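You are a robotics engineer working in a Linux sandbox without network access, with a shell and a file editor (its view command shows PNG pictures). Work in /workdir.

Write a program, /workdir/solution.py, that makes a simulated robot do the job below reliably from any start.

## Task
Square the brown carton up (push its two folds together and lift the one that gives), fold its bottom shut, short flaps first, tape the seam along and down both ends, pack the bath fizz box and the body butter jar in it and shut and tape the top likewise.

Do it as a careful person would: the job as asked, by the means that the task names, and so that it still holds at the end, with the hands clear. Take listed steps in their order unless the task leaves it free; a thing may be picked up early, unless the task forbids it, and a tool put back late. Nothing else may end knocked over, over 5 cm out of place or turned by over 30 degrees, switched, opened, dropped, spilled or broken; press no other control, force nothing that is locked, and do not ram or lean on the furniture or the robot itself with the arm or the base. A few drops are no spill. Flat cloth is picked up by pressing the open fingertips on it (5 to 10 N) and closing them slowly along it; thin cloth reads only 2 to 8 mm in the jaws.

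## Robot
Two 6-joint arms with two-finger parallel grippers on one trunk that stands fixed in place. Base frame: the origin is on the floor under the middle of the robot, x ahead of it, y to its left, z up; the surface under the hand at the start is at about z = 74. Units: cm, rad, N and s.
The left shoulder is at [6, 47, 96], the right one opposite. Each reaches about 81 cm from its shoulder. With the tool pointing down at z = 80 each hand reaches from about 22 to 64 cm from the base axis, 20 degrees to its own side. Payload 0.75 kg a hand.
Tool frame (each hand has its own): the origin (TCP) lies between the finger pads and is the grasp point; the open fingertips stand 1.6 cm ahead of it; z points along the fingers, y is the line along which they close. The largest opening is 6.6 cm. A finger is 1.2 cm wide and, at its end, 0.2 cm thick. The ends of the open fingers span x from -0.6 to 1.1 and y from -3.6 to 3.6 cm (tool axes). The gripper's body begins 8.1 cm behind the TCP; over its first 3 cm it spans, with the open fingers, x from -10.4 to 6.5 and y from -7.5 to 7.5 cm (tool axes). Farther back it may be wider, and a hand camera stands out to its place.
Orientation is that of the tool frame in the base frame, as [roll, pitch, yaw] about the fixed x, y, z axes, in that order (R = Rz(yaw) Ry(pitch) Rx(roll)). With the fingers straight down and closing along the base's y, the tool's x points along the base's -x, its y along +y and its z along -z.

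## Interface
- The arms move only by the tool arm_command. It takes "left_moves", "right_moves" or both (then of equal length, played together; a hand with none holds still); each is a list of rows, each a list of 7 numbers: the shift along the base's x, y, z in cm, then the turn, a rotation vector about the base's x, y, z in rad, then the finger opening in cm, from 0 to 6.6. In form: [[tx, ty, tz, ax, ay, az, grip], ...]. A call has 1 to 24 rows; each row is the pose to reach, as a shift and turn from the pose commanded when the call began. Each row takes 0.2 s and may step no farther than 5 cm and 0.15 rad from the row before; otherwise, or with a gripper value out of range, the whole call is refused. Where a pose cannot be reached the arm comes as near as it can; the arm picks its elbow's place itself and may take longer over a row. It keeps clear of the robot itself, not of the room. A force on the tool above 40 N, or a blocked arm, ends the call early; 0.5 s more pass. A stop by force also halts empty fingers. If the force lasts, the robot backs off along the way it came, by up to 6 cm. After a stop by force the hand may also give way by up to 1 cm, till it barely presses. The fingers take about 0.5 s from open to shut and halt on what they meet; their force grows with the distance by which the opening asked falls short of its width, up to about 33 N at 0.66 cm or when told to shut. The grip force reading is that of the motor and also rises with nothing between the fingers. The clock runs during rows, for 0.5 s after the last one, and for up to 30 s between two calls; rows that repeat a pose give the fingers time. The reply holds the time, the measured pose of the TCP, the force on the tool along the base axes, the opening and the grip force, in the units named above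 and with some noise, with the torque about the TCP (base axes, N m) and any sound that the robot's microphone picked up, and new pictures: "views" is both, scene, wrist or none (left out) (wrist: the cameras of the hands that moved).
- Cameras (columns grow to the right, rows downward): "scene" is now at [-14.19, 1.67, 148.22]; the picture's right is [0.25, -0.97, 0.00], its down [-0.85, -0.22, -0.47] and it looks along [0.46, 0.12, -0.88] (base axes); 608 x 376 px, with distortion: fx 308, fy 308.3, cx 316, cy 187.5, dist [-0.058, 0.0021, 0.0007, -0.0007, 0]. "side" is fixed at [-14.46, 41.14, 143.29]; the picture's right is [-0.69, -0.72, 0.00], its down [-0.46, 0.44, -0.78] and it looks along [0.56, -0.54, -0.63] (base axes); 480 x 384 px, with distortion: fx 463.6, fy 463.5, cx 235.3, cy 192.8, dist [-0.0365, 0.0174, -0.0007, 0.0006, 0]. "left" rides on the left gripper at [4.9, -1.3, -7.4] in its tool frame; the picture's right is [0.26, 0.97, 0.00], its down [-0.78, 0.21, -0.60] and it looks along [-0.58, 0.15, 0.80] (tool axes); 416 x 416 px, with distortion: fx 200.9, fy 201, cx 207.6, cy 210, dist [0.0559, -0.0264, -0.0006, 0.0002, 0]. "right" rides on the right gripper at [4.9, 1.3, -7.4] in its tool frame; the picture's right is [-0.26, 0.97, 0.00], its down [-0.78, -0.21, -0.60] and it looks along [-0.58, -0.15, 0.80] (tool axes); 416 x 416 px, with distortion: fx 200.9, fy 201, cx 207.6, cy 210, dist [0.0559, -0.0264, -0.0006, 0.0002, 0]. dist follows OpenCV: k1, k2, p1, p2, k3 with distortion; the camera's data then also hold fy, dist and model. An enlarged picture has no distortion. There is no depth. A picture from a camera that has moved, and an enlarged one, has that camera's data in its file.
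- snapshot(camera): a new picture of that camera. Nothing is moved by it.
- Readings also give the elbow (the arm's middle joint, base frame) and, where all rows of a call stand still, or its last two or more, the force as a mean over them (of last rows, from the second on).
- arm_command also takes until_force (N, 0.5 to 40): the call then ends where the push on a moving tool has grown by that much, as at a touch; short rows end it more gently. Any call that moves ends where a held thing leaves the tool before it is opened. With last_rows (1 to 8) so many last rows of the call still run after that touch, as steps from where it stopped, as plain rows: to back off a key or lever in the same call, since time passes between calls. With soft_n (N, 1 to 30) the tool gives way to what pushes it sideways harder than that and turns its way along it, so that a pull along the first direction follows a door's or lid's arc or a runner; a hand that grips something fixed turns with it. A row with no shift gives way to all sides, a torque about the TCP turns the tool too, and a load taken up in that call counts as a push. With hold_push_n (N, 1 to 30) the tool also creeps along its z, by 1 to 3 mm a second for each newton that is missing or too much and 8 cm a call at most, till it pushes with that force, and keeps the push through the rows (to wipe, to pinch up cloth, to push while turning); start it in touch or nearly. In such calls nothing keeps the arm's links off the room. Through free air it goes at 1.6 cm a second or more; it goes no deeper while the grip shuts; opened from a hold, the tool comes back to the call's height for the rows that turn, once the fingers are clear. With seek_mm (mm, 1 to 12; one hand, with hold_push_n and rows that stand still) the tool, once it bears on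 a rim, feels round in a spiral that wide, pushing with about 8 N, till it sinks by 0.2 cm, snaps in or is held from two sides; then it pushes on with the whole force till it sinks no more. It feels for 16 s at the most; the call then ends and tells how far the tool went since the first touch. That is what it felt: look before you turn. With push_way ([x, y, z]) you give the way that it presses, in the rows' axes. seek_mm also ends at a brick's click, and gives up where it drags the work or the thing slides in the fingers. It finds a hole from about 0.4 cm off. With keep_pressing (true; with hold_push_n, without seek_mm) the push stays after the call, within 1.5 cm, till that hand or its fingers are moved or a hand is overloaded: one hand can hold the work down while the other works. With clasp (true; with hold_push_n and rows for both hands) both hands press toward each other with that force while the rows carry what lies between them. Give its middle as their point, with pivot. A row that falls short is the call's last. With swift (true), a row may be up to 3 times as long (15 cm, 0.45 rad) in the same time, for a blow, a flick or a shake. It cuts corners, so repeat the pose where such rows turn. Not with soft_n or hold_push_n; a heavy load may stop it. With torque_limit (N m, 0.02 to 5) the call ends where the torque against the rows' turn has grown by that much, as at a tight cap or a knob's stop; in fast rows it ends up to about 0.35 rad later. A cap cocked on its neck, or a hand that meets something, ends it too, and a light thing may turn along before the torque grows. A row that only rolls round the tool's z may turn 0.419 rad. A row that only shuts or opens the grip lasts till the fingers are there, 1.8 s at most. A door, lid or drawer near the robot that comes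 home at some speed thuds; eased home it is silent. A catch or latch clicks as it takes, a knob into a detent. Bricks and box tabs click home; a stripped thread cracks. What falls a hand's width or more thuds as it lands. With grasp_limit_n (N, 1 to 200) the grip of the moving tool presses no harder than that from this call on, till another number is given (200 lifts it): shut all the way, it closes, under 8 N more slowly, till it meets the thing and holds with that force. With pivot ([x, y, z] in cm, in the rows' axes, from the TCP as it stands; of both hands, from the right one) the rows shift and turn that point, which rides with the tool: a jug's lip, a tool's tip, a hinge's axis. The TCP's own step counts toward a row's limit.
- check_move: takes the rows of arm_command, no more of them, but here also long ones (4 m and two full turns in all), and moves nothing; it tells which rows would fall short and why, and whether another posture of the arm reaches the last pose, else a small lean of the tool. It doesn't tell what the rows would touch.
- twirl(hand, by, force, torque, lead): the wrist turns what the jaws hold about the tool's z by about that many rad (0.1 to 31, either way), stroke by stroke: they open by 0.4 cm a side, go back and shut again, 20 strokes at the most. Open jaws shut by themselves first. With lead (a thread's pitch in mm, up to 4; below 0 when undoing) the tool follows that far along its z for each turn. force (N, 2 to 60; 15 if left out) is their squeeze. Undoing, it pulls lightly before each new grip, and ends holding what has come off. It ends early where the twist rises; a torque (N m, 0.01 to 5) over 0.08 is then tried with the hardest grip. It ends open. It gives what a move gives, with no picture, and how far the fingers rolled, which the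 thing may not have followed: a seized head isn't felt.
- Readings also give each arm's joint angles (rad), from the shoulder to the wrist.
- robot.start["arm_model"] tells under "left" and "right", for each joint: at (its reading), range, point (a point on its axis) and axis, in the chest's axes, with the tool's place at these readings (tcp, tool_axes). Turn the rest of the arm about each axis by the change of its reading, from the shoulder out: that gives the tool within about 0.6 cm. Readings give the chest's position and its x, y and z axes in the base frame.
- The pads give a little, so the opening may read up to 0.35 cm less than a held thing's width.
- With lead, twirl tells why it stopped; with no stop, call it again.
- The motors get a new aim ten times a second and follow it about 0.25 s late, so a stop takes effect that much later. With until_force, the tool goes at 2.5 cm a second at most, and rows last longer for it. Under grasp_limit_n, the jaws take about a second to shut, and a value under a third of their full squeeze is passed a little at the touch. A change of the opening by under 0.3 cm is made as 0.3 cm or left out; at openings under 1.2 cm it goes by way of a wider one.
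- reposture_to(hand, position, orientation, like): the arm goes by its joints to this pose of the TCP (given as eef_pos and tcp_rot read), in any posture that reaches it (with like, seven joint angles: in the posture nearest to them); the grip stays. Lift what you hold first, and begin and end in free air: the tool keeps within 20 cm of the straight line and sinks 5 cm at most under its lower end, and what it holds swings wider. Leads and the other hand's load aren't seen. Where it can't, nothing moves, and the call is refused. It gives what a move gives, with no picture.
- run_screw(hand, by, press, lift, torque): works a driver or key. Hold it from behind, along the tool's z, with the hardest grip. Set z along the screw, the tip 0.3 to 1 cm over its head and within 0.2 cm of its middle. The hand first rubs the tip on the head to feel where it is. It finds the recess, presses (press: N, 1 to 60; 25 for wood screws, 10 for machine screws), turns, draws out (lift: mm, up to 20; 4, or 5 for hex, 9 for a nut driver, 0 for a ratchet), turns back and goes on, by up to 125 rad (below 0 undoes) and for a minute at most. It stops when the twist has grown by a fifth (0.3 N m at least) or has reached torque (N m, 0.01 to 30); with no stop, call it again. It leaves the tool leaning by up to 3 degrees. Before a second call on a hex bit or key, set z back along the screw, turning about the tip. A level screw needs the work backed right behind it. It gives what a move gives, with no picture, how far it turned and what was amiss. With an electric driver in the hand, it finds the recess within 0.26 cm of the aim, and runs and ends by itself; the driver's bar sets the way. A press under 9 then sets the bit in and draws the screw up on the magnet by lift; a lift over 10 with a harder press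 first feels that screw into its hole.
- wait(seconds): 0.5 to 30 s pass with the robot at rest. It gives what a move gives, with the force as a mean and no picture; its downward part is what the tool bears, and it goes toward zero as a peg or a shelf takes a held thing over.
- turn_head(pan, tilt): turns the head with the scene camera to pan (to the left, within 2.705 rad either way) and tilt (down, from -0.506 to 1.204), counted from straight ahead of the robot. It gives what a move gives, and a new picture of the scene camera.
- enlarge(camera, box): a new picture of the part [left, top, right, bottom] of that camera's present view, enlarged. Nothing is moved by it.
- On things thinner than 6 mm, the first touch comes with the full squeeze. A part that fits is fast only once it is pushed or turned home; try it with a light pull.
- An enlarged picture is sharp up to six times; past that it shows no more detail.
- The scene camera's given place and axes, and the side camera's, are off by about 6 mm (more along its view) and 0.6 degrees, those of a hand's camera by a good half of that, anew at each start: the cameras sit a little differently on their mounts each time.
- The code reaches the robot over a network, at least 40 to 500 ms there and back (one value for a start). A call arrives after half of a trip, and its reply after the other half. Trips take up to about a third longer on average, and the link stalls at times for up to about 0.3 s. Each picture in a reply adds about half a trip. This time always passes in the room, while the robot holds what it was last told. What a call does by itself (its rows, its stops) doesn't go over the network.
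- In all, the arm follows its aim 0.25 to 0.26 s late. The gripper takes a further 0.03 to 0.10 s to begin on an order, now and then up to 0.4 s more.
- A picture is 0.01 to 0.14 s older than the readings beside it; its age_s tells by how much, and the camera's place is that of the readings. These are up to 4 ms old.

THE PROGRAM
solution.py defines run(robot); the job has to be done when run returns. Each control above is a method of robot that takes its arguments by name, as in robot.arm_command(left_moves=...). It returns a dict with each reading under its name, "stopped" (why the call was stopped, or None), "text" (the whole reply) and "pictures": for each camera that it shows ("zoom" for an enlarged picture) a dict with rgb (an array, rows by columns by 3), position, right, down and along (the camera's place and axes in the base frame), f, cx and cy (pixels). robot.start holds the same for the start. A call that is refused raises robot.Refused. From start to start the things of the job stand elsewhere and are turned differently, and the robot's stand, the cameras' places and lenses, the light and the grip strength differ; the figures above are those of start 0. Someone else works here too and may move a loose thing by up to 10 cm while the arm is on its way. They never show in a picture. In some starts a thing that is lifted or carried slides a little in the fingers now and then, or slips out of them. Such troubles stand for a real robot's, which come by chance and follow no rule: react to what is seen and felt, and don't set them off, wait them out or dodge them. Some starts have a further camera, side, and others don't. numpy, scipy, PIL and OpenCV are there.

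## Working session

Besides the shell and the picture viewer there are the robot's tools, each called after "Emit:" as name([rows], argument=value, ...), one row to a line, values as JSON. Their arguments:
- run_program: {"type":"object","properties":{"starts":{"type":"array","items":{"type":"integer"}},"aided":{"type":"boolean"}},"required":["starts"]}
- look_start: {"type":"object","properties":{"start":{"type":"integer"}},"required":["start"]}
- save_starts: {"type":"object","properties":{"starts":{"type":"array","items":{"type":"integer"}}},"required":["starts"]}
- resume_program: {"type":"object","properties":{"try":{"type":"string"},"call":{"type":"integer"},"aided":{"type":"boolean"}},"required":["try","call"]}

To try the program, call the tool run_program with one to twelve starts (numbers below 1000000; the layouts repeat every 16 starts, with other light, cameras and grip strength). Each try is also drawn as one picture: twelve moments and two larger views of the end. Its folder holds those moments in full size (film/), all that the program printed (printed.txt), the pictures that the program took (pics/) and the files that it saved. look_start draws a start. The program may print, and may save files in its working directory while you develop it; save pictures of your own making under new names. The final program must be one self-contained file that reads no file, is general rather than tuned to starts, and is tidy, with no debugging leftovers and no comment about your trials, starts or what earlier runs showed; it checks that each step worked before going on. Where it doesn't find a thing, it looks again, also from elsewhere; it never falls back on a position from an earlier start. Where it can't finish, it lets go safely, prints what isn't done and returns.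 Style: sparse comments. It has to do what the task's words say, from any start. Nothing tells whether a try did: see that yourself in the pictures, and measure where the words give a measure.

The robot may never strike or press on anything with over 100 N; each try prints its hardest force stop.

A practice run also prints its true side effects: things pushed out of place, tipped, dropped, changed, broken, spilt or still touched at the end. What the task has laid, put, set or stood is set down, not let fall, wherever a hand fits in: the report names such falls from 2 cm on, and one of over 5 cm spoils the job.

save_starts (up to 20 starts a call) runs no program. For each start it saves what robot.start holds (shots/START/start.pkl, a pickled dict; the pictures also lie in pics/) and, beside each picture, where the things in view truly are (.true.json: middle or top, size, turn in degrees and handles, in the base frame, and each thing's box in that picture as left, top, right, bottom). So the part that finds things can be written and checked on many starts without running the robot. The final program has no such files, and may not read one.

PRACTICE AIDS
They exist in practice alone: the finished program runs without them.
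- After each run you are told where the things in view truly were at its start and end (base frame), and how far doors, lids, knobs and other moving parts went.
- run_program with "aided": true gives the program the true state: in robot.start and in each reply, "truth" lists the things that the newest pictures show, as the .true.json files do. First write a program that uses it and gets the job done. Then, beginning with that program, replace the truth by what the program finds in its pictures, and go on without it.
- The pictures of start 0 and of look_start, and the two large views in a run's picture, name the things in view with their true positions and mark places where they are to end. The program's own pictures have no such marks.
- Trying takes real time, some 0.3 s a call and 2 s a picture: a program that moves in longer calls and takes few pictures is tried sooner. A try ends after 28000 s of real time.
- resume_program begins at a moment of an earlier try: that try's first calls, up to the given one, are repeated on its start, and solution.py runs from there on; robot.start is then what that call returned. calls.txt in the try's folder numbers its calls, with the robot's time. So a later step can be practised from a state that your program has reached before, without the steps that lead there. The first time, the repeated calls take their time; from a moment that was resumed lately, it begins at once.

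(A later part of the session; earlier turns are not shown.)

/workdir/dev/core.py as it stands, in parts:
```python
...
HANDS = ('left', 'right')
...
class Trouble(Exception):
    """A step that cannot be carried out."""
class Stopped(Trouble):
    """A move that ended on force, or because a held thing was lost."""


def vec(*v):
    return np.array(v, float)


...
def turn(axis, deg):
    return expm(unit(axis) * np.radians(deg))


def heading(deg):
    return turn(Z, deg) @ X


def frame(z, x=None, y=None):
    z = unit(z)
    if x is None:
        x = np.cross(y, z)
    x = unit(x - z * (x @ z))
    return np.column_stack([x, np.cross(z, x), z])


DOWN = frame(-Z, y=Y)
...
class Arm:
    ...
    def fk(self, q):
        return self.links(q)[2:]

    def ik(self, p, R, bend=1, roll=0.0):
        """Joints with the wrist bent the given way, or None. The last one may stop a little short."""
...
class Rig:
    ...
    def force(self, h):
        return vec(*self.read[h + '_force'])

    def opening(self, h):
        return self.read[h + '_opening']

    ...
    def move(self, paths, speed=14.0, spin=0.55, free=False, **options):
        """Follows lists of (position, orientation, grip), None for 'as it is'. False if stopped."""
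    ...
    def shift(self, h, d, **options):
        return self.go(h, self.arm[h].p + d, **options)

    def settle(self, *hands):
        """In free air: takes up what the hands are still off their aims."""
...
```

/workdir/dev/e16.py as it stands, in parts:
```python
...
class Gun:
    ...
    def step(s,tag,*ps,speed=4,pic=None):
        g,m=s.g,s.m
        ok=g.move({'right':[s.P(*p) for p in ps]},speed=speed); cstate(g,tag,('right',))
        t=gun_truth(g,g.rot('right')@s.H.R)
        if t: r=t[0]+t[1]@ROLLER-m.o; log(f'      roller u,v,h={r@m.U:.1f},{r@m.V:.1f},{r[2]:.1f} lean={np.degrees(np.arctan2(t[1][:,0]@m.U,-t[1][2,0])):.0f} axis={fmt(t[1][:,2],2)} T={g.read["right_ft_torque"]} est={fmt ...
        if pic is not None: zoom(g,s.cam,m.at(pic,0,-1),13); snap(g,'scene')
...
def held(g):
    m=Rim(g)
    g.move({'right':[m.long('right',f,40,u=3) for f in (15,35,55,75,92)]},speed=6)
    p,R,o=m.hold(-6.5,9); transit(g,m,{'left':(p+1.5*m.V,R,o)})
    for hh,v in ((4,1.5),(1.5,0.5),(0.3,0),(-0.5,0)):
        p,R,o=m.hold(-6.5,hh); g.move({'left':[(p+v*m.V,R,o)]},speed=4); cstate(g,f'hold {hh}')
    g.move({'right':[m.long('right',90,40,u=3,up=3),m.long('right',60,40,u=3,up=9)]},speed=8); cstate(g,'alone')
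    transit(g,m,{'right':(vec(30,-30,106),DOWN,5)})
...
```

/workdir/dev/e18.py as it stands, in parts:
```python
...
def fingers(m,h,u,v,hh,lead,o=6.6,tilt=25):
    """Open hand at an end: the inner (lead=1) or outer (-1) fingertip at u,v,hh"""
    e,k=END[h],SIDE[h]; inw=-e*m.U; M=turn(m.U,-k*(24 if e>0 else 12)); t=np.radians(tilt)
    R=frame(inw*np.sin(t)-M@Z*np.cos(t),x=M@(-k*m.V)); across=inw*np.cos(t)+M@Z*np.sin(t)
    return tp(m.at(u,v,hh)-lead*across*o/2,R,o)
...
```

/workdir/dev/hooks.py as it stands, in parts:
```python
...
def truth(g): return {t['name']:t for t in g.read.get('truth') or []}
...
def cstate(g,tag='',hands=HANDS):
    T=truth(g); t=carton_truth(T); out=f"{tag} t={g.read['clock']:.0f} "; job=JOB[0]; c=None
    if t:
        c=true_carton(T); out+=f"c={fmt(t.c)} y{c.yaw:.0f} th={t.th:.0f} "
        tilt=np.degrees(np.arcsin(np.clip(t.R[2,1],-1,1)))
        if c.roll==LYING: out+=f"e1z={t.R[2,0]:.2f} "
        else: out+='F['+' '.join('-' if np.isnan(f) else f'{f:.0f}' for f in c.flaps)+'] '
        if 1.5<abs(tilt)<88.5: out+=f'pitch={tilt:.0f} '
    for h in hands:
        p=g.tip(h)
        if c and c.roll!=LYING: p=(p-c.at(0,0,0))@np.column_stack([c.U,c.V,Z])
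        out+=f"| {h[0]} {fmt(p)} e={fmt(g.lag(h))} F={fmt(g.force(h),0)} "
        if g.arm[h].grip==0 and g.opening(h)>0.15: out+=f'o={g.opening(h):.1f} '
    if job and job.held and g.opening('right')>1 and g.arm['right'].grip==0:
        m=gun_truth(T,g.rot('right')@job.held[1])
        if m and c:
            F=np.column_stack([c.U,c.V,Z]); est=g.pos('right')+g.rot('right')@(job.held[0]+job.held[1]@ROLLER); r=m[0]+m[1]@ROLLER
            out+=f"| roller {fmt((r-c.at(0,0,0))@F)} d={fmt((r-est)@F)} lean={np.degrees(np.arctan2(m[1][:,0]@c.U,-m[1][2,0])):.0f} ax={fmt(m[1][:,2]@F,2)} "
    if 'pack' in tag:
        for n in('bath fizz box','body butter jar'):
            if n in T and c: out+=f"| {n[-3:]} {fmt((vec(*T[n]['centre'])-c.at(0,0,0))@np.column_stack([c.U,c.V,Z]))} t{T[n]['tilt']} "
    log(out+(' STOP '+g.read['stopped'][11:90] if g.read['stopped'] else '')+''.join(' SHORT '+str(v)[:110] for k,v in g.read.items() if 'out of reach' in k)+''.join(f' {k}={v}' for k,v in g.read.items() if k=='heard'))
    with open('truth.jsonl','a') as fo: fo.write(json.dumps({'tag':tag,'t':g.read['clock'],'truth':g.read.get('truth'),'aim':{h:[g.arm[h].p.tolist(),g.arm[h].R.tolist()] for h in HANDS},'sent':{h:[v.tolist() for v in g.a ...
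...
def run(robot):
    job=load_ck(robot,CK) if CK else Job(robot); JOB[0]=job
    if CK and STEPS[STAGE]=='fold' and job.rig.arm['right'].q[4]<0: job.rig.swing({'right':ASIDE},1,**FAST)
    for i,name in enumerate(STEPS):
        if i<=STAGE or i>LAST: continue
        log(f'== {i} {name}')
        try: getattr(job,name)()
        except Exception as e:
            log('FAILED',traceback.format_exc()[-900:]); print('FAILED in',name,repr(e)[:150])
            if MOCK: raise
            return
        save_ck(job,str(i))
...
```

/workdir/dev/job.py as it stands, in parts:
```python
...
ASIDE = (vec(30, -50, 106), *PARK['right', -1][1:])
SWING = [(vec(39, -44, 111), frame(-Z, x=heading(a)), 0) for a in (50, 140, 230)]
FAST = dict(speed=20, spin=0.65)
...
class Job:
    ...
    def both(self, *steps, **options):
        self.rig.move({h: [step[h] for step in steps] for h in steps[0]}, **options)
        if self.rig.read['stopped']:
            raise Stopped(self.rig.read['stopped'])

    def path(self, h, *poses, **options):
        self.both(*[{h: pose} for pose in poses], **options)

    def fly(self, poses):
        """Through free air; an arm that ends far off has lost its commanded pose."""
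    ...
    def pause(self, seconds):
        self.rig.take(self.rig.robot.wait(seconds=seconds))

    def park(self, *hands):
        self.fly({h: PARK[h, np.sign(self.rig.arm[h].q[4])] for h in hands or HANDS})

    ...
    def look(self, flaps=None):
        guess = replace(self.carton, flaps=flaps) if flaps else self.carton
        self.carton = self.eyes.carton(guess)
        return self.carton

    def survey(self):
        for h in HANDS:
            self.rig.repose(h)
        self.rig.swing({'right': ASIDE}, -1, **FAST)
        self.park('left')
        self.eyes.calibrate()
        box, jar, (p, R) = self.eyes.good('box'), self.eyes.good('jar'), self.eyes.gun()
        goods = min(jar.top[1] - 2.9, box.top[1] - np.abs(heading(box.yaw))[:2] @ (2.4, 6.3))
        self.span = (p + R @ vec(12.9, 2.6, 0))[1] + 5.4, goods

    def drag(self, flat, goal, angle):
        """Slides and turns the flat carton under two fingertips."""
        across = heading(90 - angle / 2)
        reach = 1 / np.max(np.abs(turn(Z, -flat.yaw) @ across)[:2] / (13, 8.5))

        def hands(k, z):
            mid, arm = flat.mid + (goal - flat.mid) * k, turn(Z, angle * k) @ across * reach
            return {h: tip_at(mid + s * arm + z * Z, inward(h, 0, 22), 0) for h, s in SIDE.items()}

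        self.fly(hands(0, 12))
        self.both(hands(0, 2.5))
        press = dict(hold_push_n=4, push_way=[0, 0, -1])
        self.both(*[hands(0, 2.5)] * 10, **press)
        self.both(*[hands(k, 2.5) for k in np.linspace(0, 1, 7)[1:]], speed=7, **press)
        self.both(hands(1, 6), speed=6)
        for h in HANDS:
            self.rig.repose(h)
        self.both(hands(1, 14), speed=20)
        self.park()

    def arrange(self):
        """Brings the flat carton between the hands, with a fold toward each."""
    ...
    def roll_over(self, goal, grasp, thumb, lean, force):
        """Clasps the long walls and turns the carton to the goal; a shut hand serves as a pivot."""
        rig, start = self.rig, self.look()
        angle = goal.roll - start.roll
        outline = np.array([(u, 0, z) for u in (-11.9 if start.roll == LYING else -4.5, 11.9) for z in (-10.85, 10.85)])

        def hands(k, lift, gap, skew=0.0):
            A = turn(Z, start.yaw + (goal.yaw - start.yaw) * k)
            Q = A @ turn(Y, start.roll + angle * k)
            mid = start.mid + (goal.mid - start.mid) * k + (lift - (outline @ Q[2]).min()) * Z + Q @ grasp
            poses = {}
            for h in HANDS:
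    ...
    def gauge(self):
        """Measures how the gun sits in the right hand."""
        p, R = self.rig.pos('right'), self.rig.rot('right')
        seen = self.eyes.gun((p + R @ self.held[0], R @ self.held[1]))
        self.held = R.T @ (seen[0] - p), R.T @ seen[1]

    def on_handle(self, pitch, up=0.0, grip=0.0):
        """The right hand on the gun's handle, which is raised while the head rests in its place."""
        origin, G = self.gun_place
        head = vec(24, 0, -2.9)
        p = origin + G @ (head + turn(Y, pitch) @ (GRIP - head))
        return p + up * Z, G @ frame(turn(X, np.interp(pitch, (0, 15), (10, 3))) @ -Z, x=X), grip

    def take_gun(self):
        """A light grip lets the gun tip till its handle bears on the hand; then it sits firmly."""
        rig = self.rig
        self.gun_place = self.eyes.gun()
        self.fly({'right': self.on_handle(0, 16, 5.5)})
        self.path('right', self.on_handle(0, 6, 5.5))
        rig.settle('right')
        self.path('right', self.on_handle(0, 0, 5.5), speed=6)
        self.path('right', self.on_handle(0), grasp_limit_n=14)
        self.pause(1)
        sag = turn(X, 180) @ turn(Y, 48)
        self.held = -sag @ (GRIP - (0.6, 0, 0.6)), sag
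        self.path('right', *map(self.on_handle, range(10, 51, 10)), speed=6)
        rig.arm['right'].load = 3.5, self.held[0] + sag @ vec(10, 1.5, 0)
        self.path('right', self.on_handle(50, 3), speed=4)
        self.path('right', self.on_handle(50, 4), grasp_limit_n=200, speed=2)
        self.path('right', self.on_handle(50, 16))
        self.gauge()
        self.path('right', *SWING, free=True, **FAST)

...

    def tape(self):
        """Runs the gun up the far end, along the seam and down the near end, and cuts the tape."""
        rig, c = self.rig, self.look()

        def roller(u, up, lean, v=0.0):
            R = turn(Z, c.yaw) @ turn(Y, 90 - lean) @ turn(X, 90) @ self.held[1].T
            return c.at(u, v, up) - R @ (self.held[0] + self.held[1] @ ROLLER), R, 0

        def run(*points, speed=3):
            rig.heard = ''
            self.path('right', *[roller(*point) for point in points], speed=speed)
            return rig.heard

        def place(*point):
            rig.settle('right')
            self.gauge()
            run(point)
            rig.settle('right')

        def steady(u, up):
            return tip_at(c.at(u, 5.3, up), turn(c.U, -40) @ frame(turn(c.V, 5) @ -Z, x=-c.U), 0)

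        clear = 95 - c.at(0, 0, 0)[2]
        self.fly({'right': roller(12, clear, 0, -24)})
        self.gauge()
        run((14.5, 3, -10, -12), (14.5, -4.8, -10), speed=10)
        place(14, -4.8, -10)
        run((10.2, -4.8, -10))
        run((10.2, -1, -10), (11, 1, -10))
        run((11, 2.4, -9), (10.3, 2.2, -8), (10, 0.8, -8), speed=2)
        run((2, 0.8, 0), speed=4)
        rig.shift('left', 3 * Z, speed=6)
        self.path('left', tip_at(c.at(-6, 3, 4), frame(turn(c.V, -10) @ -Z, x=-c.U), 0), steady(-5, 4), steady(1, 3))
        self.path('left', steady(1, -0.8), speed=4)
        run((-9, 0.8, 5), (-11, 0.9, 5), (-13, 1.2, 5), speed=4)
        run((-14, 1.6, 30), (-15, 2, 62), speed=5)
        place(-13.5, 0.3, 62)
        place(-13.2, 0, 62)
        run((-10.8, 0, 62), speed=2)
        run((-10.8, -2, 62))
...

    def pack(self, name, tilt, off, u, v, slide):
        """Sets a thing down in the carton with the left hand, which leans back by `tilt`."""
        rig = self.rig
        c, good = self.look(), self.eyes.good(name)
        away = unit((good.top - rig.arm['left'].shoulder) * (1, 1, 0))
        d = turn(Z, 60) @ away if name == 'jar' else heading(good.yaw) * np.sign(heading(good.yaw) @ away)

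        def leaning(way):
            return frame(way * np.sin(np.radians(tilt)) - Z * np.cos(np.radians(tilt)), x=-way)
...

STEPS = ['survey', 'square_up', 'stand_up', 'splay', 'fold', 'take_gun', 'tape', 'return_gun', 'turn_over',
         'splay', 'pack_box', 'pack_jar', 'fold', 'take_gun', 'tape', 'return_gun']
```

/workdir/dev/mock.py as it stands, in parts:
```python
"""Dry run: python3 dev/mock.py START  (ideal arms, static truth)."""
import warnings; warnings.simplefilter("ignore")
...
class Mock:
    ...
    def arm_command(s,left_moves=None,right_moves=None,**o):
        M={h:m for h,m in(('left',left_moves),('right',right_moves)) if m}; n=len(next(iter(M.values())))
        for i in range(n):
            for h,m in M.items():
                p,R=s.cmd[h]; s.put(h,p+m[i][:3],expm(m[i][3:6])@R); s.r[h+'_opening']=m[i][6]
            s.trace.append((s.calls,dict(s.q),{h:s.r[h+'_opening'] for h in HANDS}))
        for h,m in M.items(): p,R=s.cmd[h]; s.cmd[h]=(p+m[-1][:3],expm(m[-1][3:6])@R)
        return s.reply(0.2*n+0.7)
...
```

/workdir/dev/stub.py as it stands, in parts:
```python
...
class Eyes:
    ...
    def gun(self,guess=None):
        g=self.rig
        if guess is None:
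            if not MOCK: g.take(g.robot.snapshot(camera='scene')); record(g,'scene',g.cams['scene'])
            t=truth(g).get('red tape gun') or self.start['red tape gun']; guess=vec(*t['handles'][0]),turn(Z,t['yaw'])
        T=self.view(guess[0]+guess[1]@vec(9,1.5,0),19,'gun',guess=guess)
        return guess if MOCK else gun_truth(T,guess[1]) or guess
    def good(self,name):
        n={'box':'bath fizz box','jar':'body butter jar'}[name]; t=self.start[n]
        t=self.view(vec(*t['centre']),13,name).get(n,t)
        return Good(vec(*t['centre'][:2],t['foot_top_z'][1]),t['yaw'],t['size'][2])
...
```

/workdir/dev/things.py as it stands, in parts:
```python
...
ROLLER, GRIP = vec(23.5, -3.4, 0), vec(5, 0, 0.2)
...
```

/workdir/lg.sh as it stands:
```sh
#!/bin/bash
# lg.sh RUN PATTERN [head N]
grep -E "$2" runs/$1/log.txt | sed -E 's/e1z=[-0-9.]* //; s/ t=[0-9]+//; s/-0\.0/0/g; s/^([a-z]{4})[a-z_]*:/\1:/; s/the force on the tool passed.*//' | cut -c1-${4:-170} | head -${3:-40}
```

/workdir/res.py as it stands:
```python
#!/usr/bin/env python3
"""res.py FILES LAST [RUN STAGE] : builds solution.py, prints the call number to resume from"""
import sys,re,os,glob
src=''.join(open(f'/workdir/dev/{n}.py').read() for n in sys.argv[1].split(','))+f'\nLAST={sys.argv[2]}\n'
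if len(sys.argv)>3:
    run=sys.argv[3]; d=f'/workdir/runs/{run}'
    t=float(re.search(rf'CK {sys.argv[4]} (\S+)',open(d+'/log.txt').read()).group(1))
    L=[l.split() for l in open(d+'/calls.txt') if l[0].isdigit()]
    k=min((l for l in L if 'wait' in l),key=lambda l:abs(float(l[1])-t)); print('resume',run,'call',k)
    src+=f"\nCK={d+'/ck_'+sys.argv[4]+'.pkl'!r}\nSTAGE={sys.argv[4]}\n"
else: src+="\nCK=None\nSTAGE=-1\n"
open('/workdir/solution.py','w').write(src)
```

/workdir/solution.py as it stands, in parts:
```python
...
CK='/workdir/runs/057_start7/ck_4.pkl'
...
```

```bash
cd /workdir && python3 - <<'E'
s=open('dev/core.py').read()
s=s.replace('''    """A move that ended on force, or because a held thing was lost."""
''','''    """A move that ended on force."""


class Dropped(Trouble):
    """A held thing has left the fingers."""
''')
open('dev/core.py','w').write(s)
s=open('dev/job.py').read()
s=s.replace("""        self.rig.move({h: [step[h] for step in steps] for h in steps[0]}, **options)
        if self.rig.read['stopped']:
            raise Stopped(self.rig.read['stopped'])
""","""        rig = self.rig
        rig.move({h: [step[h] for step in steps] for h in steps[0]}, **options)
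        stopped = rig.read['stopped']
        for h in HANDS:
            if rig.arm[h].load and rig.read[h + '_gripper_force'] < 4:
                self.pause(1.5)
            if rig.arm[h].load and rig.opening(h) < 1:
                rig.arm[h].load = None
                raise Dropped(f'the {h} hand has lost what it held')
        if stopped:
            raise Stopped(stopped)
""")
a=s.index("    def on_handle(self"); b=s.index("    def tape(self)")
s=s[:a]+'''    def on_handle(self, gun, pitch, up=0.0, grip=0.0):
        """The right hand on the gun's handle, which is raised while the head rests on the table."""
        origin, G = gun
        head, q = vec(24, 0, -2.9), self.rig.arm['right'].ik(origin + G @ GRIP, G @ frame(-Z, x=X), 1, 0.3)
        roll = 0 if q is None else np.sign(q[5]) * np.interp(abs(q[5]), (2.6, 3), (0, 10))
        p = origin + G @ (head + turn(Y, pitch) @ (GRIP - head))
        return p + up * Z, G @ frame(turn(X, roll * np.interp(pitch, (0, 15), (1, 0.4))) @ -Z, x=X), grip

    def swing_gun(self, roll):
        """Turns the hanging gun round, clear of everything, till the last joint is near this angle."""
        arm = self.rig.arm['right']
        q = arm.ik(SWING, DOWN)
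        self.path('right', *[(*arm.fk(np.r_[q[:5], k]), 0) for k in np.linspace(arm.q[5], roll, 4)[1:]],
                  free=True, **FAST)

    def take_gun(self):
        """A light grip lets the gun tip till its handle bears on the hand; then it sits firmly."""
        rig, arm = self.rig, self.rig.arm['right']
        self.fly({'right': ASIDE})
        gun = self.eyes.gun()
        p, R, _ = above = self.on_handle(gun, 0, 16, 5.5)
        q = arm.ik(p, R, 1, 0.3)
        if q is None:
            raise Trouble('the tape gun is out of reach')
        self.fly({'right': (*arm.fk((arm.q + q) / 2), 5.5)})
        self.fly({'right': above})
        self.path('right', self.on_handle(gun, 0, 6, 5.5))
        rig.settle('right')
        self.path('right', self.on_handle(gun, 0, 0, 5.5), speed=6)
        self.path('right', self.on_handle(gun, 0), grasp_limit_n=14)
        self.pause(1)
        tipped = turn(X, 180) @ turn(Y, 50)
        self.held = -tipped @ (GRIP - (0.6, 0, 0.6)), tipped
        self.path('right', *[self.on_handle(gun, pitch) for pitch in range(10, 51, 10)], speed=6)
        arm.load = 3.5, self.held[0] + tipped @ vec(10, 1.5, 0)
        self.path('right', self.on_handle(gun, 50, 3), speed=4)
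        self.path('right', self.on_handle(gun, 50, 4), grasp_limit_n=200, speed=2)
        p, R, _ = self.on_handle(gun, 50, 10)
        self.path('right', (p, R, 0), (SWING, R, 0))
        self.gauge()

    def with_gun(self, step):
        for _ in range(4):
            try:
                if not self.rig.arm['right'].load:
                    self.take_gun()
                return step()
            except Dropped:
                self.rig.shift('right', 6 * Z)
        raise Trouble('the tape gun keeps slipping out')

    def return_gun(self):
        rig, gun = self.rig, self.gun_place
        above = self.on_handle(gun, 50, 12)
        self.swing_gun(rig.arm['right'].ik(*above[:2], 1, 0.3)[5])
        self.gauge()
        self.fly({'right': above})
        self.path('right', self.on_handle(gun, 50, 3))
        rig.settle('right')
        self.path('right', self.on_handle(gun, 50), speed=4)
        rig.arm['right'].load = None
        self.path('right', *[self.on_handle(gun, pitch) for pitch in range(40, -1, -10)], speed=6)
        self.path('right', self.on_handle(gun, 0, -0.5), *[self.on_handle(gun, 0, -0.5, 5.5)] * 2)
        self.path('right', self.on_handle(gun, 0, 16, 5.5))
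        self.fly({'right': ASIDE})

'''+s[b:]
s=s.replace("""        self.fly({'right': roller(12, clear, 0, -24)})
        self.gauge()""","""        self.swing_gun(-1.5)
        self.fly({'right': roller(12, clear, 0, -24)})
        self.gauge()""")
s=s.replace("SWING = [(vec(39, -44, 111), frame(-Z, x=heading(a)), 0) for a in (50, 140, 230)]","SWING = vec(39, -44, 109)")
s=s.replace("""        box, jar, (p, R) = self.eyes.good('box'), self.eyes.good('jar'), self.eyes.gun()
""","""        box, jar = self.eyes.good('box'), self.eyes.good('jar')
        p, R = self.gun_place = self.eyes.gun()
""")
s=s.replace("""    def pack(self, name""","""    def seal(self):
        self.with_gun(self.tape)

    def put_gun_back(self):
        self.with_gun(self.return_gun)

    def pack(self, name""")
s=s.replace("'take_gun', 'tape', 'return_gun', 'turn_over',","'take_gun', 'seal', 'put_gun_back', 'turn_over',").replace("'take_gun', 'tape', 'return_gun']","'take_gun', 'seal', 'put_gun_back']")
s=s.replace("""        rig, start = self.rig, self.look()
        angle""","""        self.park()
        rig, start = self.rig, self.look()
        angle""")
open('dev/job.py','w').write(s)
s=open('dev/hooks.py').read()
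s=s.replace("    for i,name in enumerate(STEPS):","    if CK and len(getattr(job,'gun_place',()))!=2: t=job.eyes.start.get('red tape gun') or truth(job.rig)['red tape gun']; job.gun_place=vec(*t['handles'][0]),turn(Z,t['yaw'])\n    for i,name in enumerate(STEPS):")
s=s.replace("if job and job.held and g.opening","if job and g.arm['right'].load and g.opening").replace("and g.opening(h)>0.15: out+=f'o={g.opening(h):.1f} '","and g.opening(h)>0.15: out+=f'o={g.opening(h):.1f}/{g.read[h+\"_gripper_force\"]:.0f} '")
open('dev/hooks.py','w').write(s)
s=open('dev/mock.py').read()
s=s.replace("s.r[h+'_opening']=m[i][6]","s.r[h+'_opening']=max(m[i][6],2.2); s.r[h+'_gripper_force']=20")
open('dev/mock.py','w').write(s)
s=open('dev/stub.py').read()
s=s.replace("guess=vec(*t['handles'][0]),turn(Z,t['yaw'])","guess=vec(*t['handles'][0]),turn(Z,t['yaw'])@turn(X,t['tilt'])")
open('dev/stub.py','w').write(s)
E
./res.py core,things,stub,job,hooks 99 && for n in 0 7 6 14; do python3 dev/mock.py $n 2>&1 | tail -3; done;  ./res.py core,things,stub,job,hooks 99 057_start7 4
```

```text
calls 425 clock 722
left qmin [ 0.44 -0.09  0.89 -2.36 -1.41 -1.36] qmax [1.38 0.96 2.21 0.86 1.6  2.99]
right qmin [-0.39 -0.42  0.51 -2.83 -1.66 -2.79] qmax [2.02 0.98 2.65 1.47 1.66 3.  ]
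calls 425 clock 724
left qmin [ 0.26 -0.1   0.89 -2.36 -1.41 -1.52] qmax [1.38 0.96 2.26 0.86 1.6  2.99]
right qmin [-0.39 -0.42  0.51 -2.83 -1.66 -2.79] qmax [2.02 0.98 2.65 1.47 1.68 3.  ]
calls 423 clock 716
left qmin [ 0.44 -0.09  0.56 -2.36 -1.41 -1.35] qmax [1.38 1.11 2.21 0.84 1.64 2.99]
right qmin [-0.39 -0.42  0.7  -2.83 -1.66 -2.79] qmax [2.02 0.91 2.65 1.44 1.67 3.  ]
calls 423 clock 718
left qmin [ 0.44 -0.09  0.56 -2.36 -1.41 -1.35] qmax [1.38 1.11 2.21 0.84 1.72 2.99]
right qmin [-0.39 -0.42  0.7  -2.83 -1.66 -2.79] qmax [2.02 0.91 2.65 1.44 1.67 3.  ]
resume 057_start7 call ['164', '265.4', 's', 'wait']
```

Emit:
resume_program(try="057_start7", call=164, aided=true)

```text
start 7: the program ran to its end; ended at 317 s after 28 calls; force stops 1, the hardest at 40 N; side effects: order carton back bottom is still touched; order carton front bottom is still touched; order gun is still touched; picture: runs/061_start7/film.png
truly, at the start (base frame, cm): brown carton middle [36.2, 8.2, 74.2], turned -105.0 degrees; bath fizz box middle [46.1, 31.9, 77.4], turned -83.0 degrees; brown carton inside top [32.6, 9.1, 81.8], turned -105.0 degrees; body butter jar middle [37.0, 31.3, 77.6], turned -86.0 degrees; brown carton back wall middle [32.4, -6.3, 75.1], turned to 178.0 degrees (shut 90.0, open 0.0); brown carton back top flap middle [40.3, -8.4, 75.1], turned to 0.0 degrees (shut 90.0, open 0.0); brown carton back bottom flap middle [24.5, -4.3, 75.1], turned to 0.0 degrees (shut 90.0, open 0.0); brown carton left wall middle [36.9, 11.1, 74.8], turned to 2.0 degrees (shut 90.0, open 0.0); brown carton front top flap middle [44.0, 6.1, 74.2], turned to 0.0 degrees (shut 90.0, open 0.0); brown carton left top flap middle [44.4, 9.1, 74.8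], turned to 0.0 degrees (shut 90.0, open 0.0); brown carton front bottom flap middle [28.3, 10.2, 74.2], turned to 0.0 degrees (shut 90.0, open 0.0); brown carton left bottom flap middle [29.4, 13.0, 74.8], turned to 0.0 degrees (shut 90.0, open 0.0); order board middle [41.3, 31.6, 74.4], turned -86.0 degrees; carton leaflet middle [69.9, 0.7, 87.3], turned -85.0 degrees; red tape gun middle [41.0, -38.0, 76.9], turned 10.0 degrees
truly, at the end (base frame, cm): brown carton middle [36.0, 4.5, 85.9], turned 165.0 degrees; bath fizz box middle [46.1, 31.9, 77.4], turned -83.0 degrees; brown carton inside top [34.0, -2.9, 89.6], turned 165.0 degrees; body butter jar middle [37.0, 31.3, 77.6], turned -86.0 degrees; brown carton right bottom flap middle [27.7, -1.1, 89.8], turned to 89.7 degrees (shut 90.0, open 0.0); brown carton right wall middle [24.0, -0.3, 85.9], turned to 92.3 degrees (shut 90.0, open 0.0); brown carton front bottom flap middle [35.0, 0.8, 90.3], turned to 89.3 degrees (shut 90.0, open 0.0); red tape gun middle [55.0, -8.7, 95.9], turned 173.0 degrees; brown carton back bottom flap middle [33.6, -6.8, 90.3], turned to 88.8 degrees (shut 90.0, open 0.0); brown carton back wall middle [32.6, -10.5, 85.9], turned to 87.7 degrees (shut 90.0, open 0.0); brown carton left bottom flap middle [40.9, -5.0, 89.8], turned to 89.7 degrees (shut 90.0, open 0.0); brown carton right top flap middle [24.0, -0.2, 78.2], turned to 0.1 degrees (shut 90.0, open 0.0); brown carton front top flap middle [36.0, 4.3, 77.8], turned to 1.9 degrees (shut 90.0, open 0.0); brown carton back top flap middle [32.6, -10.5, 77.8], turned to 0.5 degrees (shut 90.0, open 0.0); brown carton left wall middle [44.6, -5.8, 85.9], turned to 92.3 degrees (shut 90.0, open 0.0); brown carton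 left top flap middle [44.6, -5.8, 78.2], turned to 0.0 degrees (shut 90.0, open 0.0)
truly, parts that move: brown carton back wall turns from 90 (shut) to 0 (open) degrees: 178 at the start, 87.6 to 178 on the way, 87.7 at the end; brown carton back top flap turns from 90 (shut) to 0 (open) degrees: 0 at the start, 0 to 0.5 on the way, 0.5 at the end; brown carton back bottom flap turns from 90 (shut) to 0 (open) degrees: 0 at the start, 0 to 90 on the way, 88.8 at the end; brown carton left wall turns from 90 (shut) to 0 (open) degrees: 2 at the start, 2 to 92.4 on the way, 92.3 at the end; brown carton front top flap turns from 90 (shut) to 0 (open) degrees: 0 at the start, 0 to 2.5 on the way, 1.9 at the end; brown carton left top flap turns from 90 (shut) to 0 (open) degrees: 0 at the start, 0 to 0 on the way, 0 at the end; brown carton front bottom flap turns from 90 (shut) to 0 (open) degrees: 0 at the start, 0 to 90.3 on the way, 89.3 at the end; brown carton left bottom flap turns from 90 (shut) to 0 (open) degrees: 0 at the start, 0 to 90 on the way, 89.7 at the end
FAILED in seal Stopped('stopped in row 1 (right hand): the force on the tool passed its limit at 40 N (the readings are from after the stop); the commanded pose is n
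```

```bash
cd /workdir && ./lg.sh 061_start7 '\|' 24 200 | sed -E 's/c=[^|]*\|/|/' | tail -14; python3 - <<'E'
import json
for d in list(map(json.loads,open('runs/061_start7/truth.jsonl')))[-4:]: r=d['r']; print(d['tag'],r['clock'],r['right_joint angles'],r['right_force'],r['right_ft_torque'],r['right_eef_pos'],r['stopped'])
E
```

```text
take:10 | r 12.3,-35.3,1.8 e=-0.1,-0.1,0.1 F=1,-0,5 
take:11 | r 12.2,-35.0,-8.1 e=-0.1,0.1,0.2 F=4,0,5 
take:12 | r 12.4,-35.2,-8.5 e=0.1,-0.1,-0.2 F=-9,-0,1 
take:13 | r 12.3,-35.2,-14.4 e=0.0,0,-0.1 F=3,1,5 
take:14 | r 12.3,-35.3,-14.5 e=0,-0.1,-0.2 F=-1,1,4 o=2.4/14 
take:18 | r 20.5,-31.5,-1.5 e=-0.2,0,-0.6 F=-13,-3,-3 o=2.2/13 
take:20 | r 20.7,-31.4,2.0 e=0.0,0.0,-0.1 F=0,-0,-12 o=2.2/12 | roller 33.0,-27.3,-11.2 d=0.2,-0.2,-0.3 lean=34 ax=0.69,0.36,0.63 
take:21 | r 20.7,-31.4,3.0 e=0.1,0.0,-0.2 F=-0,-1,-12 o=2.2/28 | roller 33.2,-27.2,-10.1 d=0.3,0,-0.1 lean=34 ax=0.66,0.41,0.63 
take:23 | r 15.2,-38.3,17.7 e=0,0,0.1 F=1,1,-11 o=2.2/28 | roller 27.9,-35.3,4.5 d=0.1,-0.3,-0.3 lean=35 ax=0.72,0.30,0.63 
swin:4 | r 15.1,-38.2,17.8 e=-0.1,0.2,0.2 F=12,2,2 o=2.2/28 | roller 15.7,-51.7,5.0 d=0.4,-0.4,0.2 lean=14 ax=0.22,-0.73,0.64 
tape:24 | r 15.6,-22.2,23.4 e=0.2,0.1,0.1 F=-10,-4,-9 o=2.2/28 | roller 12.3,-24.3,5.1 d=0.3,-0.3,-0.2 lean=1 ax=0.02,-1.00,0.02 
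tape:26 | r 20.8,1.7,12.1 e=-0.3,0.1,-0.5 F=-24,-14,-11 o=2.2/28 | roller 14.1,-0.1,-5.2 d=0.1,0.1,0 lean=-10 ax=0.02,-1.00,0.00 
tape:27 | r 21.3,1.9,12.7 e=0.3,0.2,0.0 F=-26,-13,-13 o=2.2/27 | roller 15.0,0.4,-4.9 d=0.0,0.2,0 lean=-9 ax=01,-1.00,00 
tape:27 | r 20.7,1.7,10.4 e=0.0,0.0,-0.1 F=-22,-12,-11 o=2.2/27 | roller 13.6,-0.3,-6.7 d=0,0.1,0.1 lean=-12 ax=04,-1.00,0.04  STOP row 1 (right hand): 
tape:24 309.9 [0.162, -0.047, 0.0, 1.491, 0.609, 1.407, -1.161] [-10.2, -3.5, -9.4] [-0.1, 0.32, 0.17] [43.25, -29.45, 114.43] None
tape:26 314.0 [0.501, 0.773, 0.0, 0.625, 0.592, 1.367, -0.733] [-23.5, -13.8, -10.9] [-0.02, 0.28, 0.22] [54.76, -7.84, 103.15] None
tape:27 314.9 [0.501, 0.796, 0.0, 0.569, 0.583, 1.377, -0.731] [-25.9, -13.4, -12.6] [0.27, -0.15, -0.12] [55.31, -7.75, 103.68] None
tape:27 316.4 [0.503, 0.794, 0.0, 0.635, 0.59, 1.367, -0.742] [-21.8, -11.7, -11.2] [0.26, -0.15, -0.12] [54.7, -7.77, 101.44] stopped in row 1 (right hand): the force on the tool passed its limit at 40 N (the readings are from after the stop); the commanded pose is now the measured one
```

View /workdir/runs/061_start7/film.png

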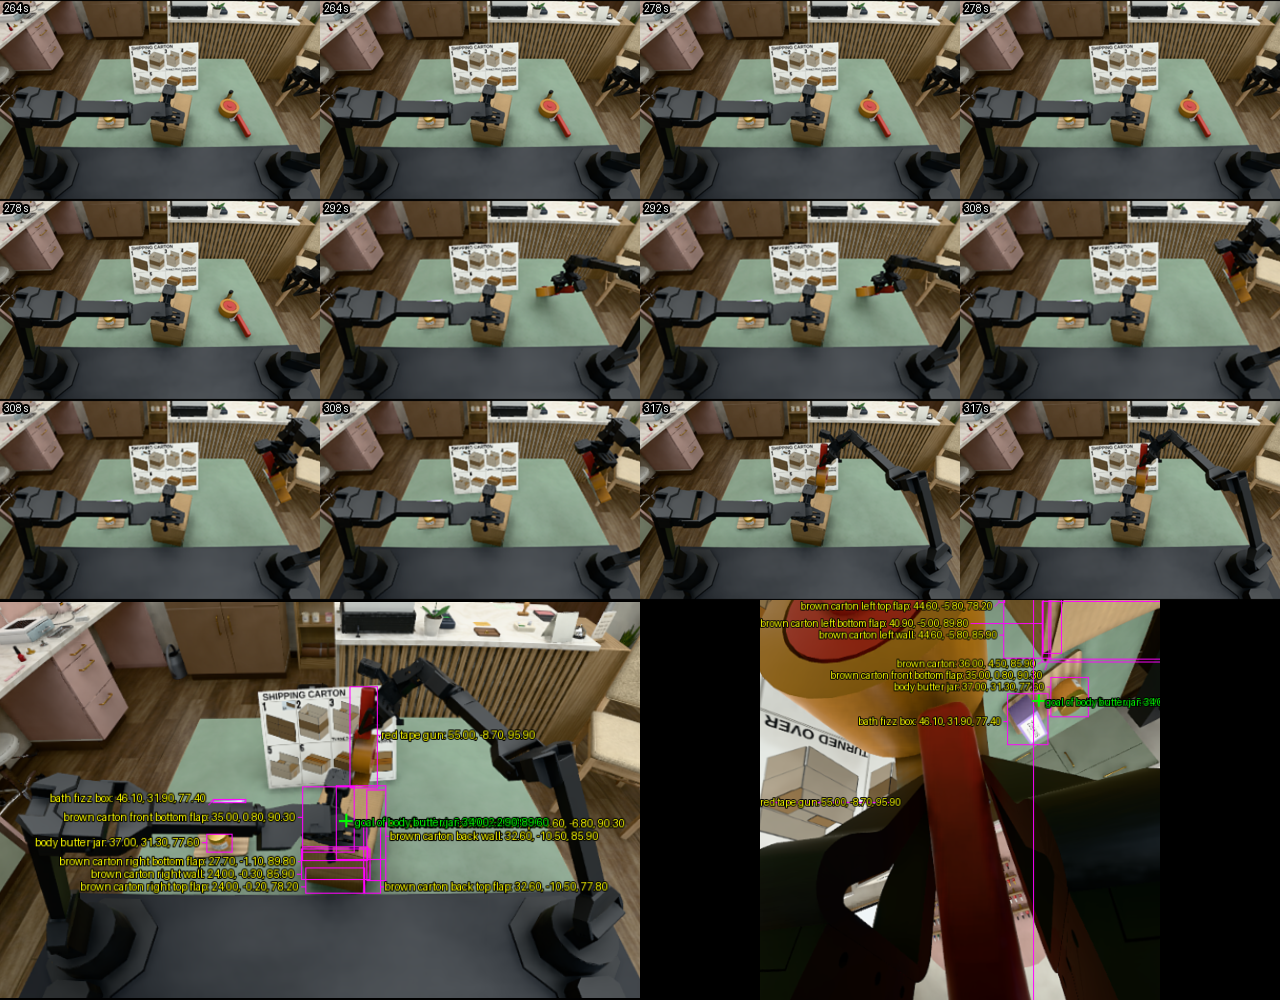

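```bash
cd /workdir && python3 - <<'E'
s=open('dev/job.py').read()
a=s.index("        self.fly({'right': roller(12, clear, 0, -24)})"); b=s.index("        rig.shift('left', 3 * Z, speed=6)")
s=s[:a]+"""        self.fly({'right': roller(12, clear, 3, -24)})
        self.gauge()
        run((14.5, 3, 3, -12), (14.5, -4.8, 3), speed=10)
        place(14, -4.8, 3)
        run((10.2, -4.8, 3))
        run((10.2, -1, 3), (11, 1, 3))
        run((11, 2.4, 3), (10.3, 2.2, 3), (10, 0.8, 3), speed=2)
        run((2, 0.8, 0), speed=4)
"""+s[b:]
open('dev/job.py','w').write(s)
E
./res.py core,things,stub,job,hooks 99 061_start7 5
```

```text
resume 061_start7 call ['183', '298.9', 's', 'wait']
```

Emit:
resume_program(try="061_start7", call=183, aided=true)

```text
start 7: the program ran to its end; ended at 728 s after 234 calls; force stops 0; side effects: none; picture: runs/062_start7/film.png
truly, at the start (base frame, cm): brown carton middle [36.2, 8.2, 74.2], turned -105.0 degrees; bath fizz box middle [46.1, 31.9, 77.4], turned -83.0 degrees; brown carton inside top [32.6, 9.1, 81.8], turned -105.0 degrees; body butter jar middle [37.0, 31.3, 77.6], turned -86.0 degrees; brown carton back wall middle [32.4, -6.3, 75.1], turned to 178.0 degrees (shut 90.0, open 0.0); brown carton back top flap middle [40.3, -8.4, 75.1], turned to 0.0 degrees (shut 90.0, open 0.0); brown carton back bottom flap middle [24.5, -4.3, 75.1], turned to 0.0 degrees (shut 90.0, open 0.0); brown carton left wall middle [36.9, 11.1, 74.8], turned to 2.0 degrees (shut 90.0, open 0.0); brown carton front top flap middle [44.0, 6.1, 74.2], turned to 0.0 degrees (shut 90.0, open 0.0); brown carton left top flap middle [44.4, 9.1, 74.8], turned to 0.0 degrees (shut 90.0, open 0.0); brown carton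 front bottom flap middle [28.3, 10.2, 74.2], turned to 0.0 degrees (shut 90.0, open 0.0); brown carton left bottom flap middle [29.4, 13.0, 74.8], turned to 0.0 degrees (shut 90.0, open 0.0); order board middle [41.3, 31.6, 74.4], turned -86.0 degrees; carton leaflet middle [69.9, 0.7, 87.3], turned -85.0 degrees; red tape gun middle [41.0, -38.0, 76.9], turned 10.0 degrees
truly, at the end (base frame, cm): brown carton middle [40.8, 5.0, 78.5], turned -11.0 degrees; bath fizz box middle [35.9, -3.4, 77.2], turned -11.0 degrees; body butter jar middle [36.8, 31.5, 77.6], turned -108.0 degrees; brown carton front top flap middle [40.2, 2.1, 85.2], turned to 50.4 degrees (shut 90.0, open 0.0); brown carton left top flap middle [32.2, -1.3, 82.5], turned to 88.7 degrees (shut 90.0, open 0.0); red tape gun middle [41.9, -37.8, 76.9], turned 11.0 degrees; brown carton left wall middle [28.5, -0.4, 78.5], turned to 92.3 degrees (shut 90.0, open 0.0); brown carton back top flap middle [37.8, -7.1, 85.3], turned to 49.4 degrees (shut 90.0, open 0.0); order board middle [41.3, 31.6, 74.4], turned -86.0 degrees; brown carton right top flap middle [45.8, -3.7, 82.5], turned to 88.7 degrees (shut 90.0, open 0.0); brown carton front bottom flap middle [40.0, 1.2, 74.2], turned to 90.0 degrees (shut 90.0, open 0.0); brown carton back wall middle [37.2, -10.0, 78.5], turned to 87.7 degrees (shut 90.0, open 0.0); brown carton back bottom flap middle [37.9, -6.2, 74.2], turned to 90.0 degrees (shut 90.0, open 0.0); brown carton right wall middle [49.5, -4.6, 78.5], turned to 92.3 degrees (shut 90.0, open 0.0); brown carton right bottom flap middle [45.8, -3.7, 74.5], turned to 89.7 degrees (shut 90.0, open 0.0)
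truly, parts that move: brown carton back wall turns from 90 (shut) to 0 (open) degrees: 178 at the start, 87.6 to 178 on the way, 87.7 at the end; brown carton back top flap turns from 90 (shut) to 0 (open) degrees: 0 at the start, -98.8 to 90.6 on the way, 49.4 at the end; brown carton back bottom flap turns from 90 (shut) to 0 (open) degrees: 0 at the start, 0 to 90.3 on the way, 90 at the end; brown carton left wall turns from 90 (shut) to 0 (open) degrees: 2 at the start, 2 to 92.4 on the way, 92.3 at the end; brown carton front top flap turns from 90 (shut) to 0 (open) degrees: 0 at the start, -96.1 to 90.3 on the way, 50.4 at the end; brown carton left top flap turns from 90 (shut) to 0 (open) degrees: 0 at the start, 0 to 105.4 on the way, 88.7 at the end; brown carton front bottom flap turns from 90 (shut) to 0 (open) degrees: 0 at the start, 0 to 90.3 on the way, 90 at the end; brown carton left bottom flap turns from 90 (shut) to 0 (open) degrees: 0 at the start, 0 to 90 on the way, 89.7 at the end
```

```bash
cd /workdir && awk '/== 6/,/CK 6/' runs/062_start7/log.txt | sed -E 's/e1z=[-0-9.]* //; s/ t=[0-9]+//; s/-0\.0([, ])/0\1/g; s/ th=[0-9]+//; s/\| r [^ ]* /| /; s/c=//; s/,85.9//' | cut -c1-175
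```

```text
== 6 seal
swing_gun:4 34.3,-3.0 y-15 F[90 90 90 90] | e=-0.1,0.1,0.1 F=12,1,2 o=2.2/28 | roller 15.7,-51.9,5.1 d=0.3,-0.5,0.4 lean=14 ax=0.26,-0.72,0.64 
tape:24 34.3,-3.0 y-15 F[90 90 90 90] | e=0.0,0,0.2 F=2,-1,-8 o=2.2/28 | roller 12.5,-24.3,5.2 d=0.4,-0.3,-0.2 lean=4 ax=-0.01,-1.00,0.02 
tape:26 34.3,-3.0 y-15 F[90 90 90 90] | e=-0.1,0.2,-0.4 F=-16,-12,-9 o=2.2/28 | roller 14.1,0.3,-5.0 d=-0.2,0.3,0.1 lean=2 ax=-0.03,-1.00,-0.00 
tape:27 34.3,-3.0 y-15 F[90 90 90 90] | e=0,0.2,-0.1 F=-12,-7,-11 o=2.2/28 | roller 14.3,0.7,-4.9 d=-0.1,0.5,0.0 lean=3 ax=-0.04,-1.00,-0.02 
tape:27 34.3,-3.0 y-15 F[90 90 90 90] | e=-0.1,0.1,-0.1 F=-18,-13,-11 o=2.2/27 | roller 13.9,-0.1,-4.9 d=0.1,-0.2,0.0 lean=3 ax=0.04,-1.00,0.00 
tape:27 34.3,-3.0 y-15 F[90 90 90 90] | e=0,0.1,-0.1 F=14,9,2 o=2.2/27 | roller 13.9,-0.1,-4.9 d=-0.1,-0.2,0.1 lean=3 ax=0.04,-1.00,0.00 
tape:28 34.3,-3.0 y-15 F[90 90 90 90] | e=0.8,-0.5,-0.2 F=21,12,0 o=2.2/28 | roller 12.1,-0.7,-5.1 d=0.4,-0.3,0 lean=6 ax=0.05,-1.00,0.01 
tape:29 34.3,-3.0 y-15 F[90 90 90 90] | e=0.1,-0.1,-0.1 F=-17,-12,-13 o=2.2/28 | roller 11.6,-0.1,0.8 d=0.4,-0.1,0 lean=4 ax=0.01,-1.00,0.00 
tape:30 34.3,-3.0 y-15 F[90 90 90 90] | e=0.1,-0.1,1.0 F=18,11,10 o=2.2/27 | roller 10.6,-0.3,1.7 d=0.3,-0.6,0 lean=4 ax=0.10,-1.00,-0.00  heard=rip
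tape:31 34.3,-3.0 y-15 F[90 90 90 90] | e=0,-0.2,1.0 F=15,12,8 o=2.2/27 | roller 2.4,0.1,1.8 d=0.3,-0.2,0.0 lean=1 ax=0.01,-1.00,-0.02  heard=rip, rip
tape:32 34.3,-2.9 y-15 F[90 90 90 90] | l -6.8,-0.1,2.8 e=-0.3,-0.2,0.1 F=1,1,-7 | roller 2.2,0.1,1.8 d=0.2,-0.2,0.0 lean=1 ax=0.01,-1.00,-0.02 
tape:33 34.3,-3.0 y-15 F[90 90 90 90] | l 1.0,5.4,2.8 e=0.0,0.1,-0.2 F=-11,10,-1 | roller 2.3,-0.5,1.7 d=0.2,-0.8,0 lean=0 ax=0.08,-1.00,-0.00 
tape:34 34.3,-3.2 y-15 F[90 90 90 90] | l 1.0,5.3,0.0 e=0.0,-0.2,0.8 F=0,1,12 | roller 2.1,-0.1,1.8 d=0.0,-0.6,0.1 lean=0 ax=0.03,-1.00,-0.00 
tape:35 34.3,-3.2 y-15 F[90 90 90 90] | e=0,0,0.1 F=8,14,1 o=2.2/28 | roller -13.0,-0.2,1.5 d=0.2,-0.5,0.2 lean=5 ax=0.04,-1.00,0.02  heard=rip, rip, rip
tape:36 34.3,-3.2 y-15 F[90 90 90 90] | e=0,0,-0.2 F=7,-15,-6 o=2.2/27 | roller -15.6,-0.2,2.0 d=-0.3,-0.3,0.5 lean=61 ax=0.01,-1.00,0.04 
tape:37 34.3,-3.2 y-15 F[90 90 90 90] | e=0.0,0,-0.1 F=6,-13,-5 o=2.2/28 | roller -15.2,-0.1,2.5 d=-0.3,-0.3,0.5 lean=62 ax=0.01,-1.00,0.04 
tape:37 34.3,-3.2 y-15 F[90 90 90 90] | e=0,0.1,-0.4 F=-4,8,-2 o=2.2/28 | roller -13.6,0.5,-0.1 d=-0.1,0.2,-0.1 lean=62 ax=0.01,-1.00,0.00 
tape:37 34.3,-3.2 y-15 F[90 90 90 90] | e=0.0,0.0,-0.2 F=0,-0,-12 o=2.2/27 | roller -13.7,0.4,-0.1 d=-0.2,0.1,-0.2 lean=61 ax=0.01,-1.00,0.00 
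tape:38 34.3,-3.2 y-15 F[90 90 90 90] | e=0.0,-0.1,-0.1 F=1,-0,-10 o=2.2/27 | roller -13.7,0.4,0.0 d=-0.2,0.3,-0.1 lean=61 ax=-0.00,-1.00,-0.02 
tape:38 34.3,-3.2 y-15 F[90 90 90 90] | e=0,-0.1,-0.1 F=-4,10,-4 o=2.2/27 | roller -13.4,0,-0.3 d=-0.1,0,-0.1 lean=61 ax=-0.01,-1.00,0.00 
tape:38 34.3,-3.2 y-15 F[90 90 90 90] | e=0.0,-0.1,0.0 F=-2,1,-7 o=2.2/28 | roller -13.0,-0.1,0.2 d=0.1,-0.2,0.0 lean=63 ax=0.00,-1.00,0.02 
tape:39 34.4,-3.3 y-15 F[90 90 90 90] | e=-0.7,0.1,0.0 F=-10,17,-7 o=2.2/28 | roller -12.1,0.3,-0.7 d=-0.3,-0.2,-0.5 lean=59 ax=-0.00,-1.00,0.00 
tape:40 34.4,-3.3 y-15 F[90 90 90 90] | e=-0.6,0.1,0 F=-5,2,1 o=2.2/28 | roller -12.0,0.6,-2.7 d=-0.4,0.0,-0.5 lean=59 ax=0.01,-1.00,-0.00 
tape:41 34.4,-3.3 y-15 F[90 90 90 90] | e=-0.6,0.1,0.1 F=-6,3,1 o=2.2/28 | roller -12.2,0.6,-5.8 d=-0.5,0.0,-0.7 lean=59 ax=0.01,-1.00,-0.00 
tape:42 34.4,-3.3 y-15 F[90 90 90 90] | e=-0.2,0.0,0.1 F=-4,16,-3 o=2.2/28 | roller -12.8,0.2,-6.0 d=-0.7,-0.1,-0.5 lean=36 ax=0.01,-1.00,0.02 
tape:43 34.4,-3.3 y-15 F[90 90 90 90] | e=0,0,-0.1 F=3,-14,-6 o=2.2/28 | roller -15.8,0.1,-5.1 d=-0.6,-0.1,-0.5 lean=36 ax=0.01,-1.00,0.02  heard=snap
tape:44 34.4,-3.3 y-15 F[90 90 90 90] | e=-0.1,0,-0.1 F=1,-0,-12 o=2.2/28 | roller -16.6,0,3.5 d=-0.4,-0.2,-0.4 lean=33 ax=0.00,-1.00,0.02 
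tape:45 34.4,-3.2 y-15 F[90 90 90 90] | l 0.9,5.5,9.1 e=0.1,0.0,0.1 F=-0,-1,-7 | roller -16.6,-0.1,3.5 d=-0.4,-0.2,-0.4 lean=33 ax=0.00,-1.00,0.02 
tape:46 34.4,-3.2 y-15 F[90 90 90 90] | l -12.3,20.7,16.1 e=-0.1,0.0,0.5 F=9,-7,5 | roller -16.6,-0.1,3.5 d=-0.4,-0.2,-0.4 lean=33 ax=0.00,-1.00,0.02 
tape:47 34.4,-3.2 y-15 F[90 90 90 90] | e=-0.2,0.0,0.2 F=-9,-4,-12 o=2.2/28 | roller 3.2,-20.2,4.8 d=-0.6,-0.4,-0.5 lean=-1 ax=-0.02,-1.00,0.02 
CK 6 372.5
```

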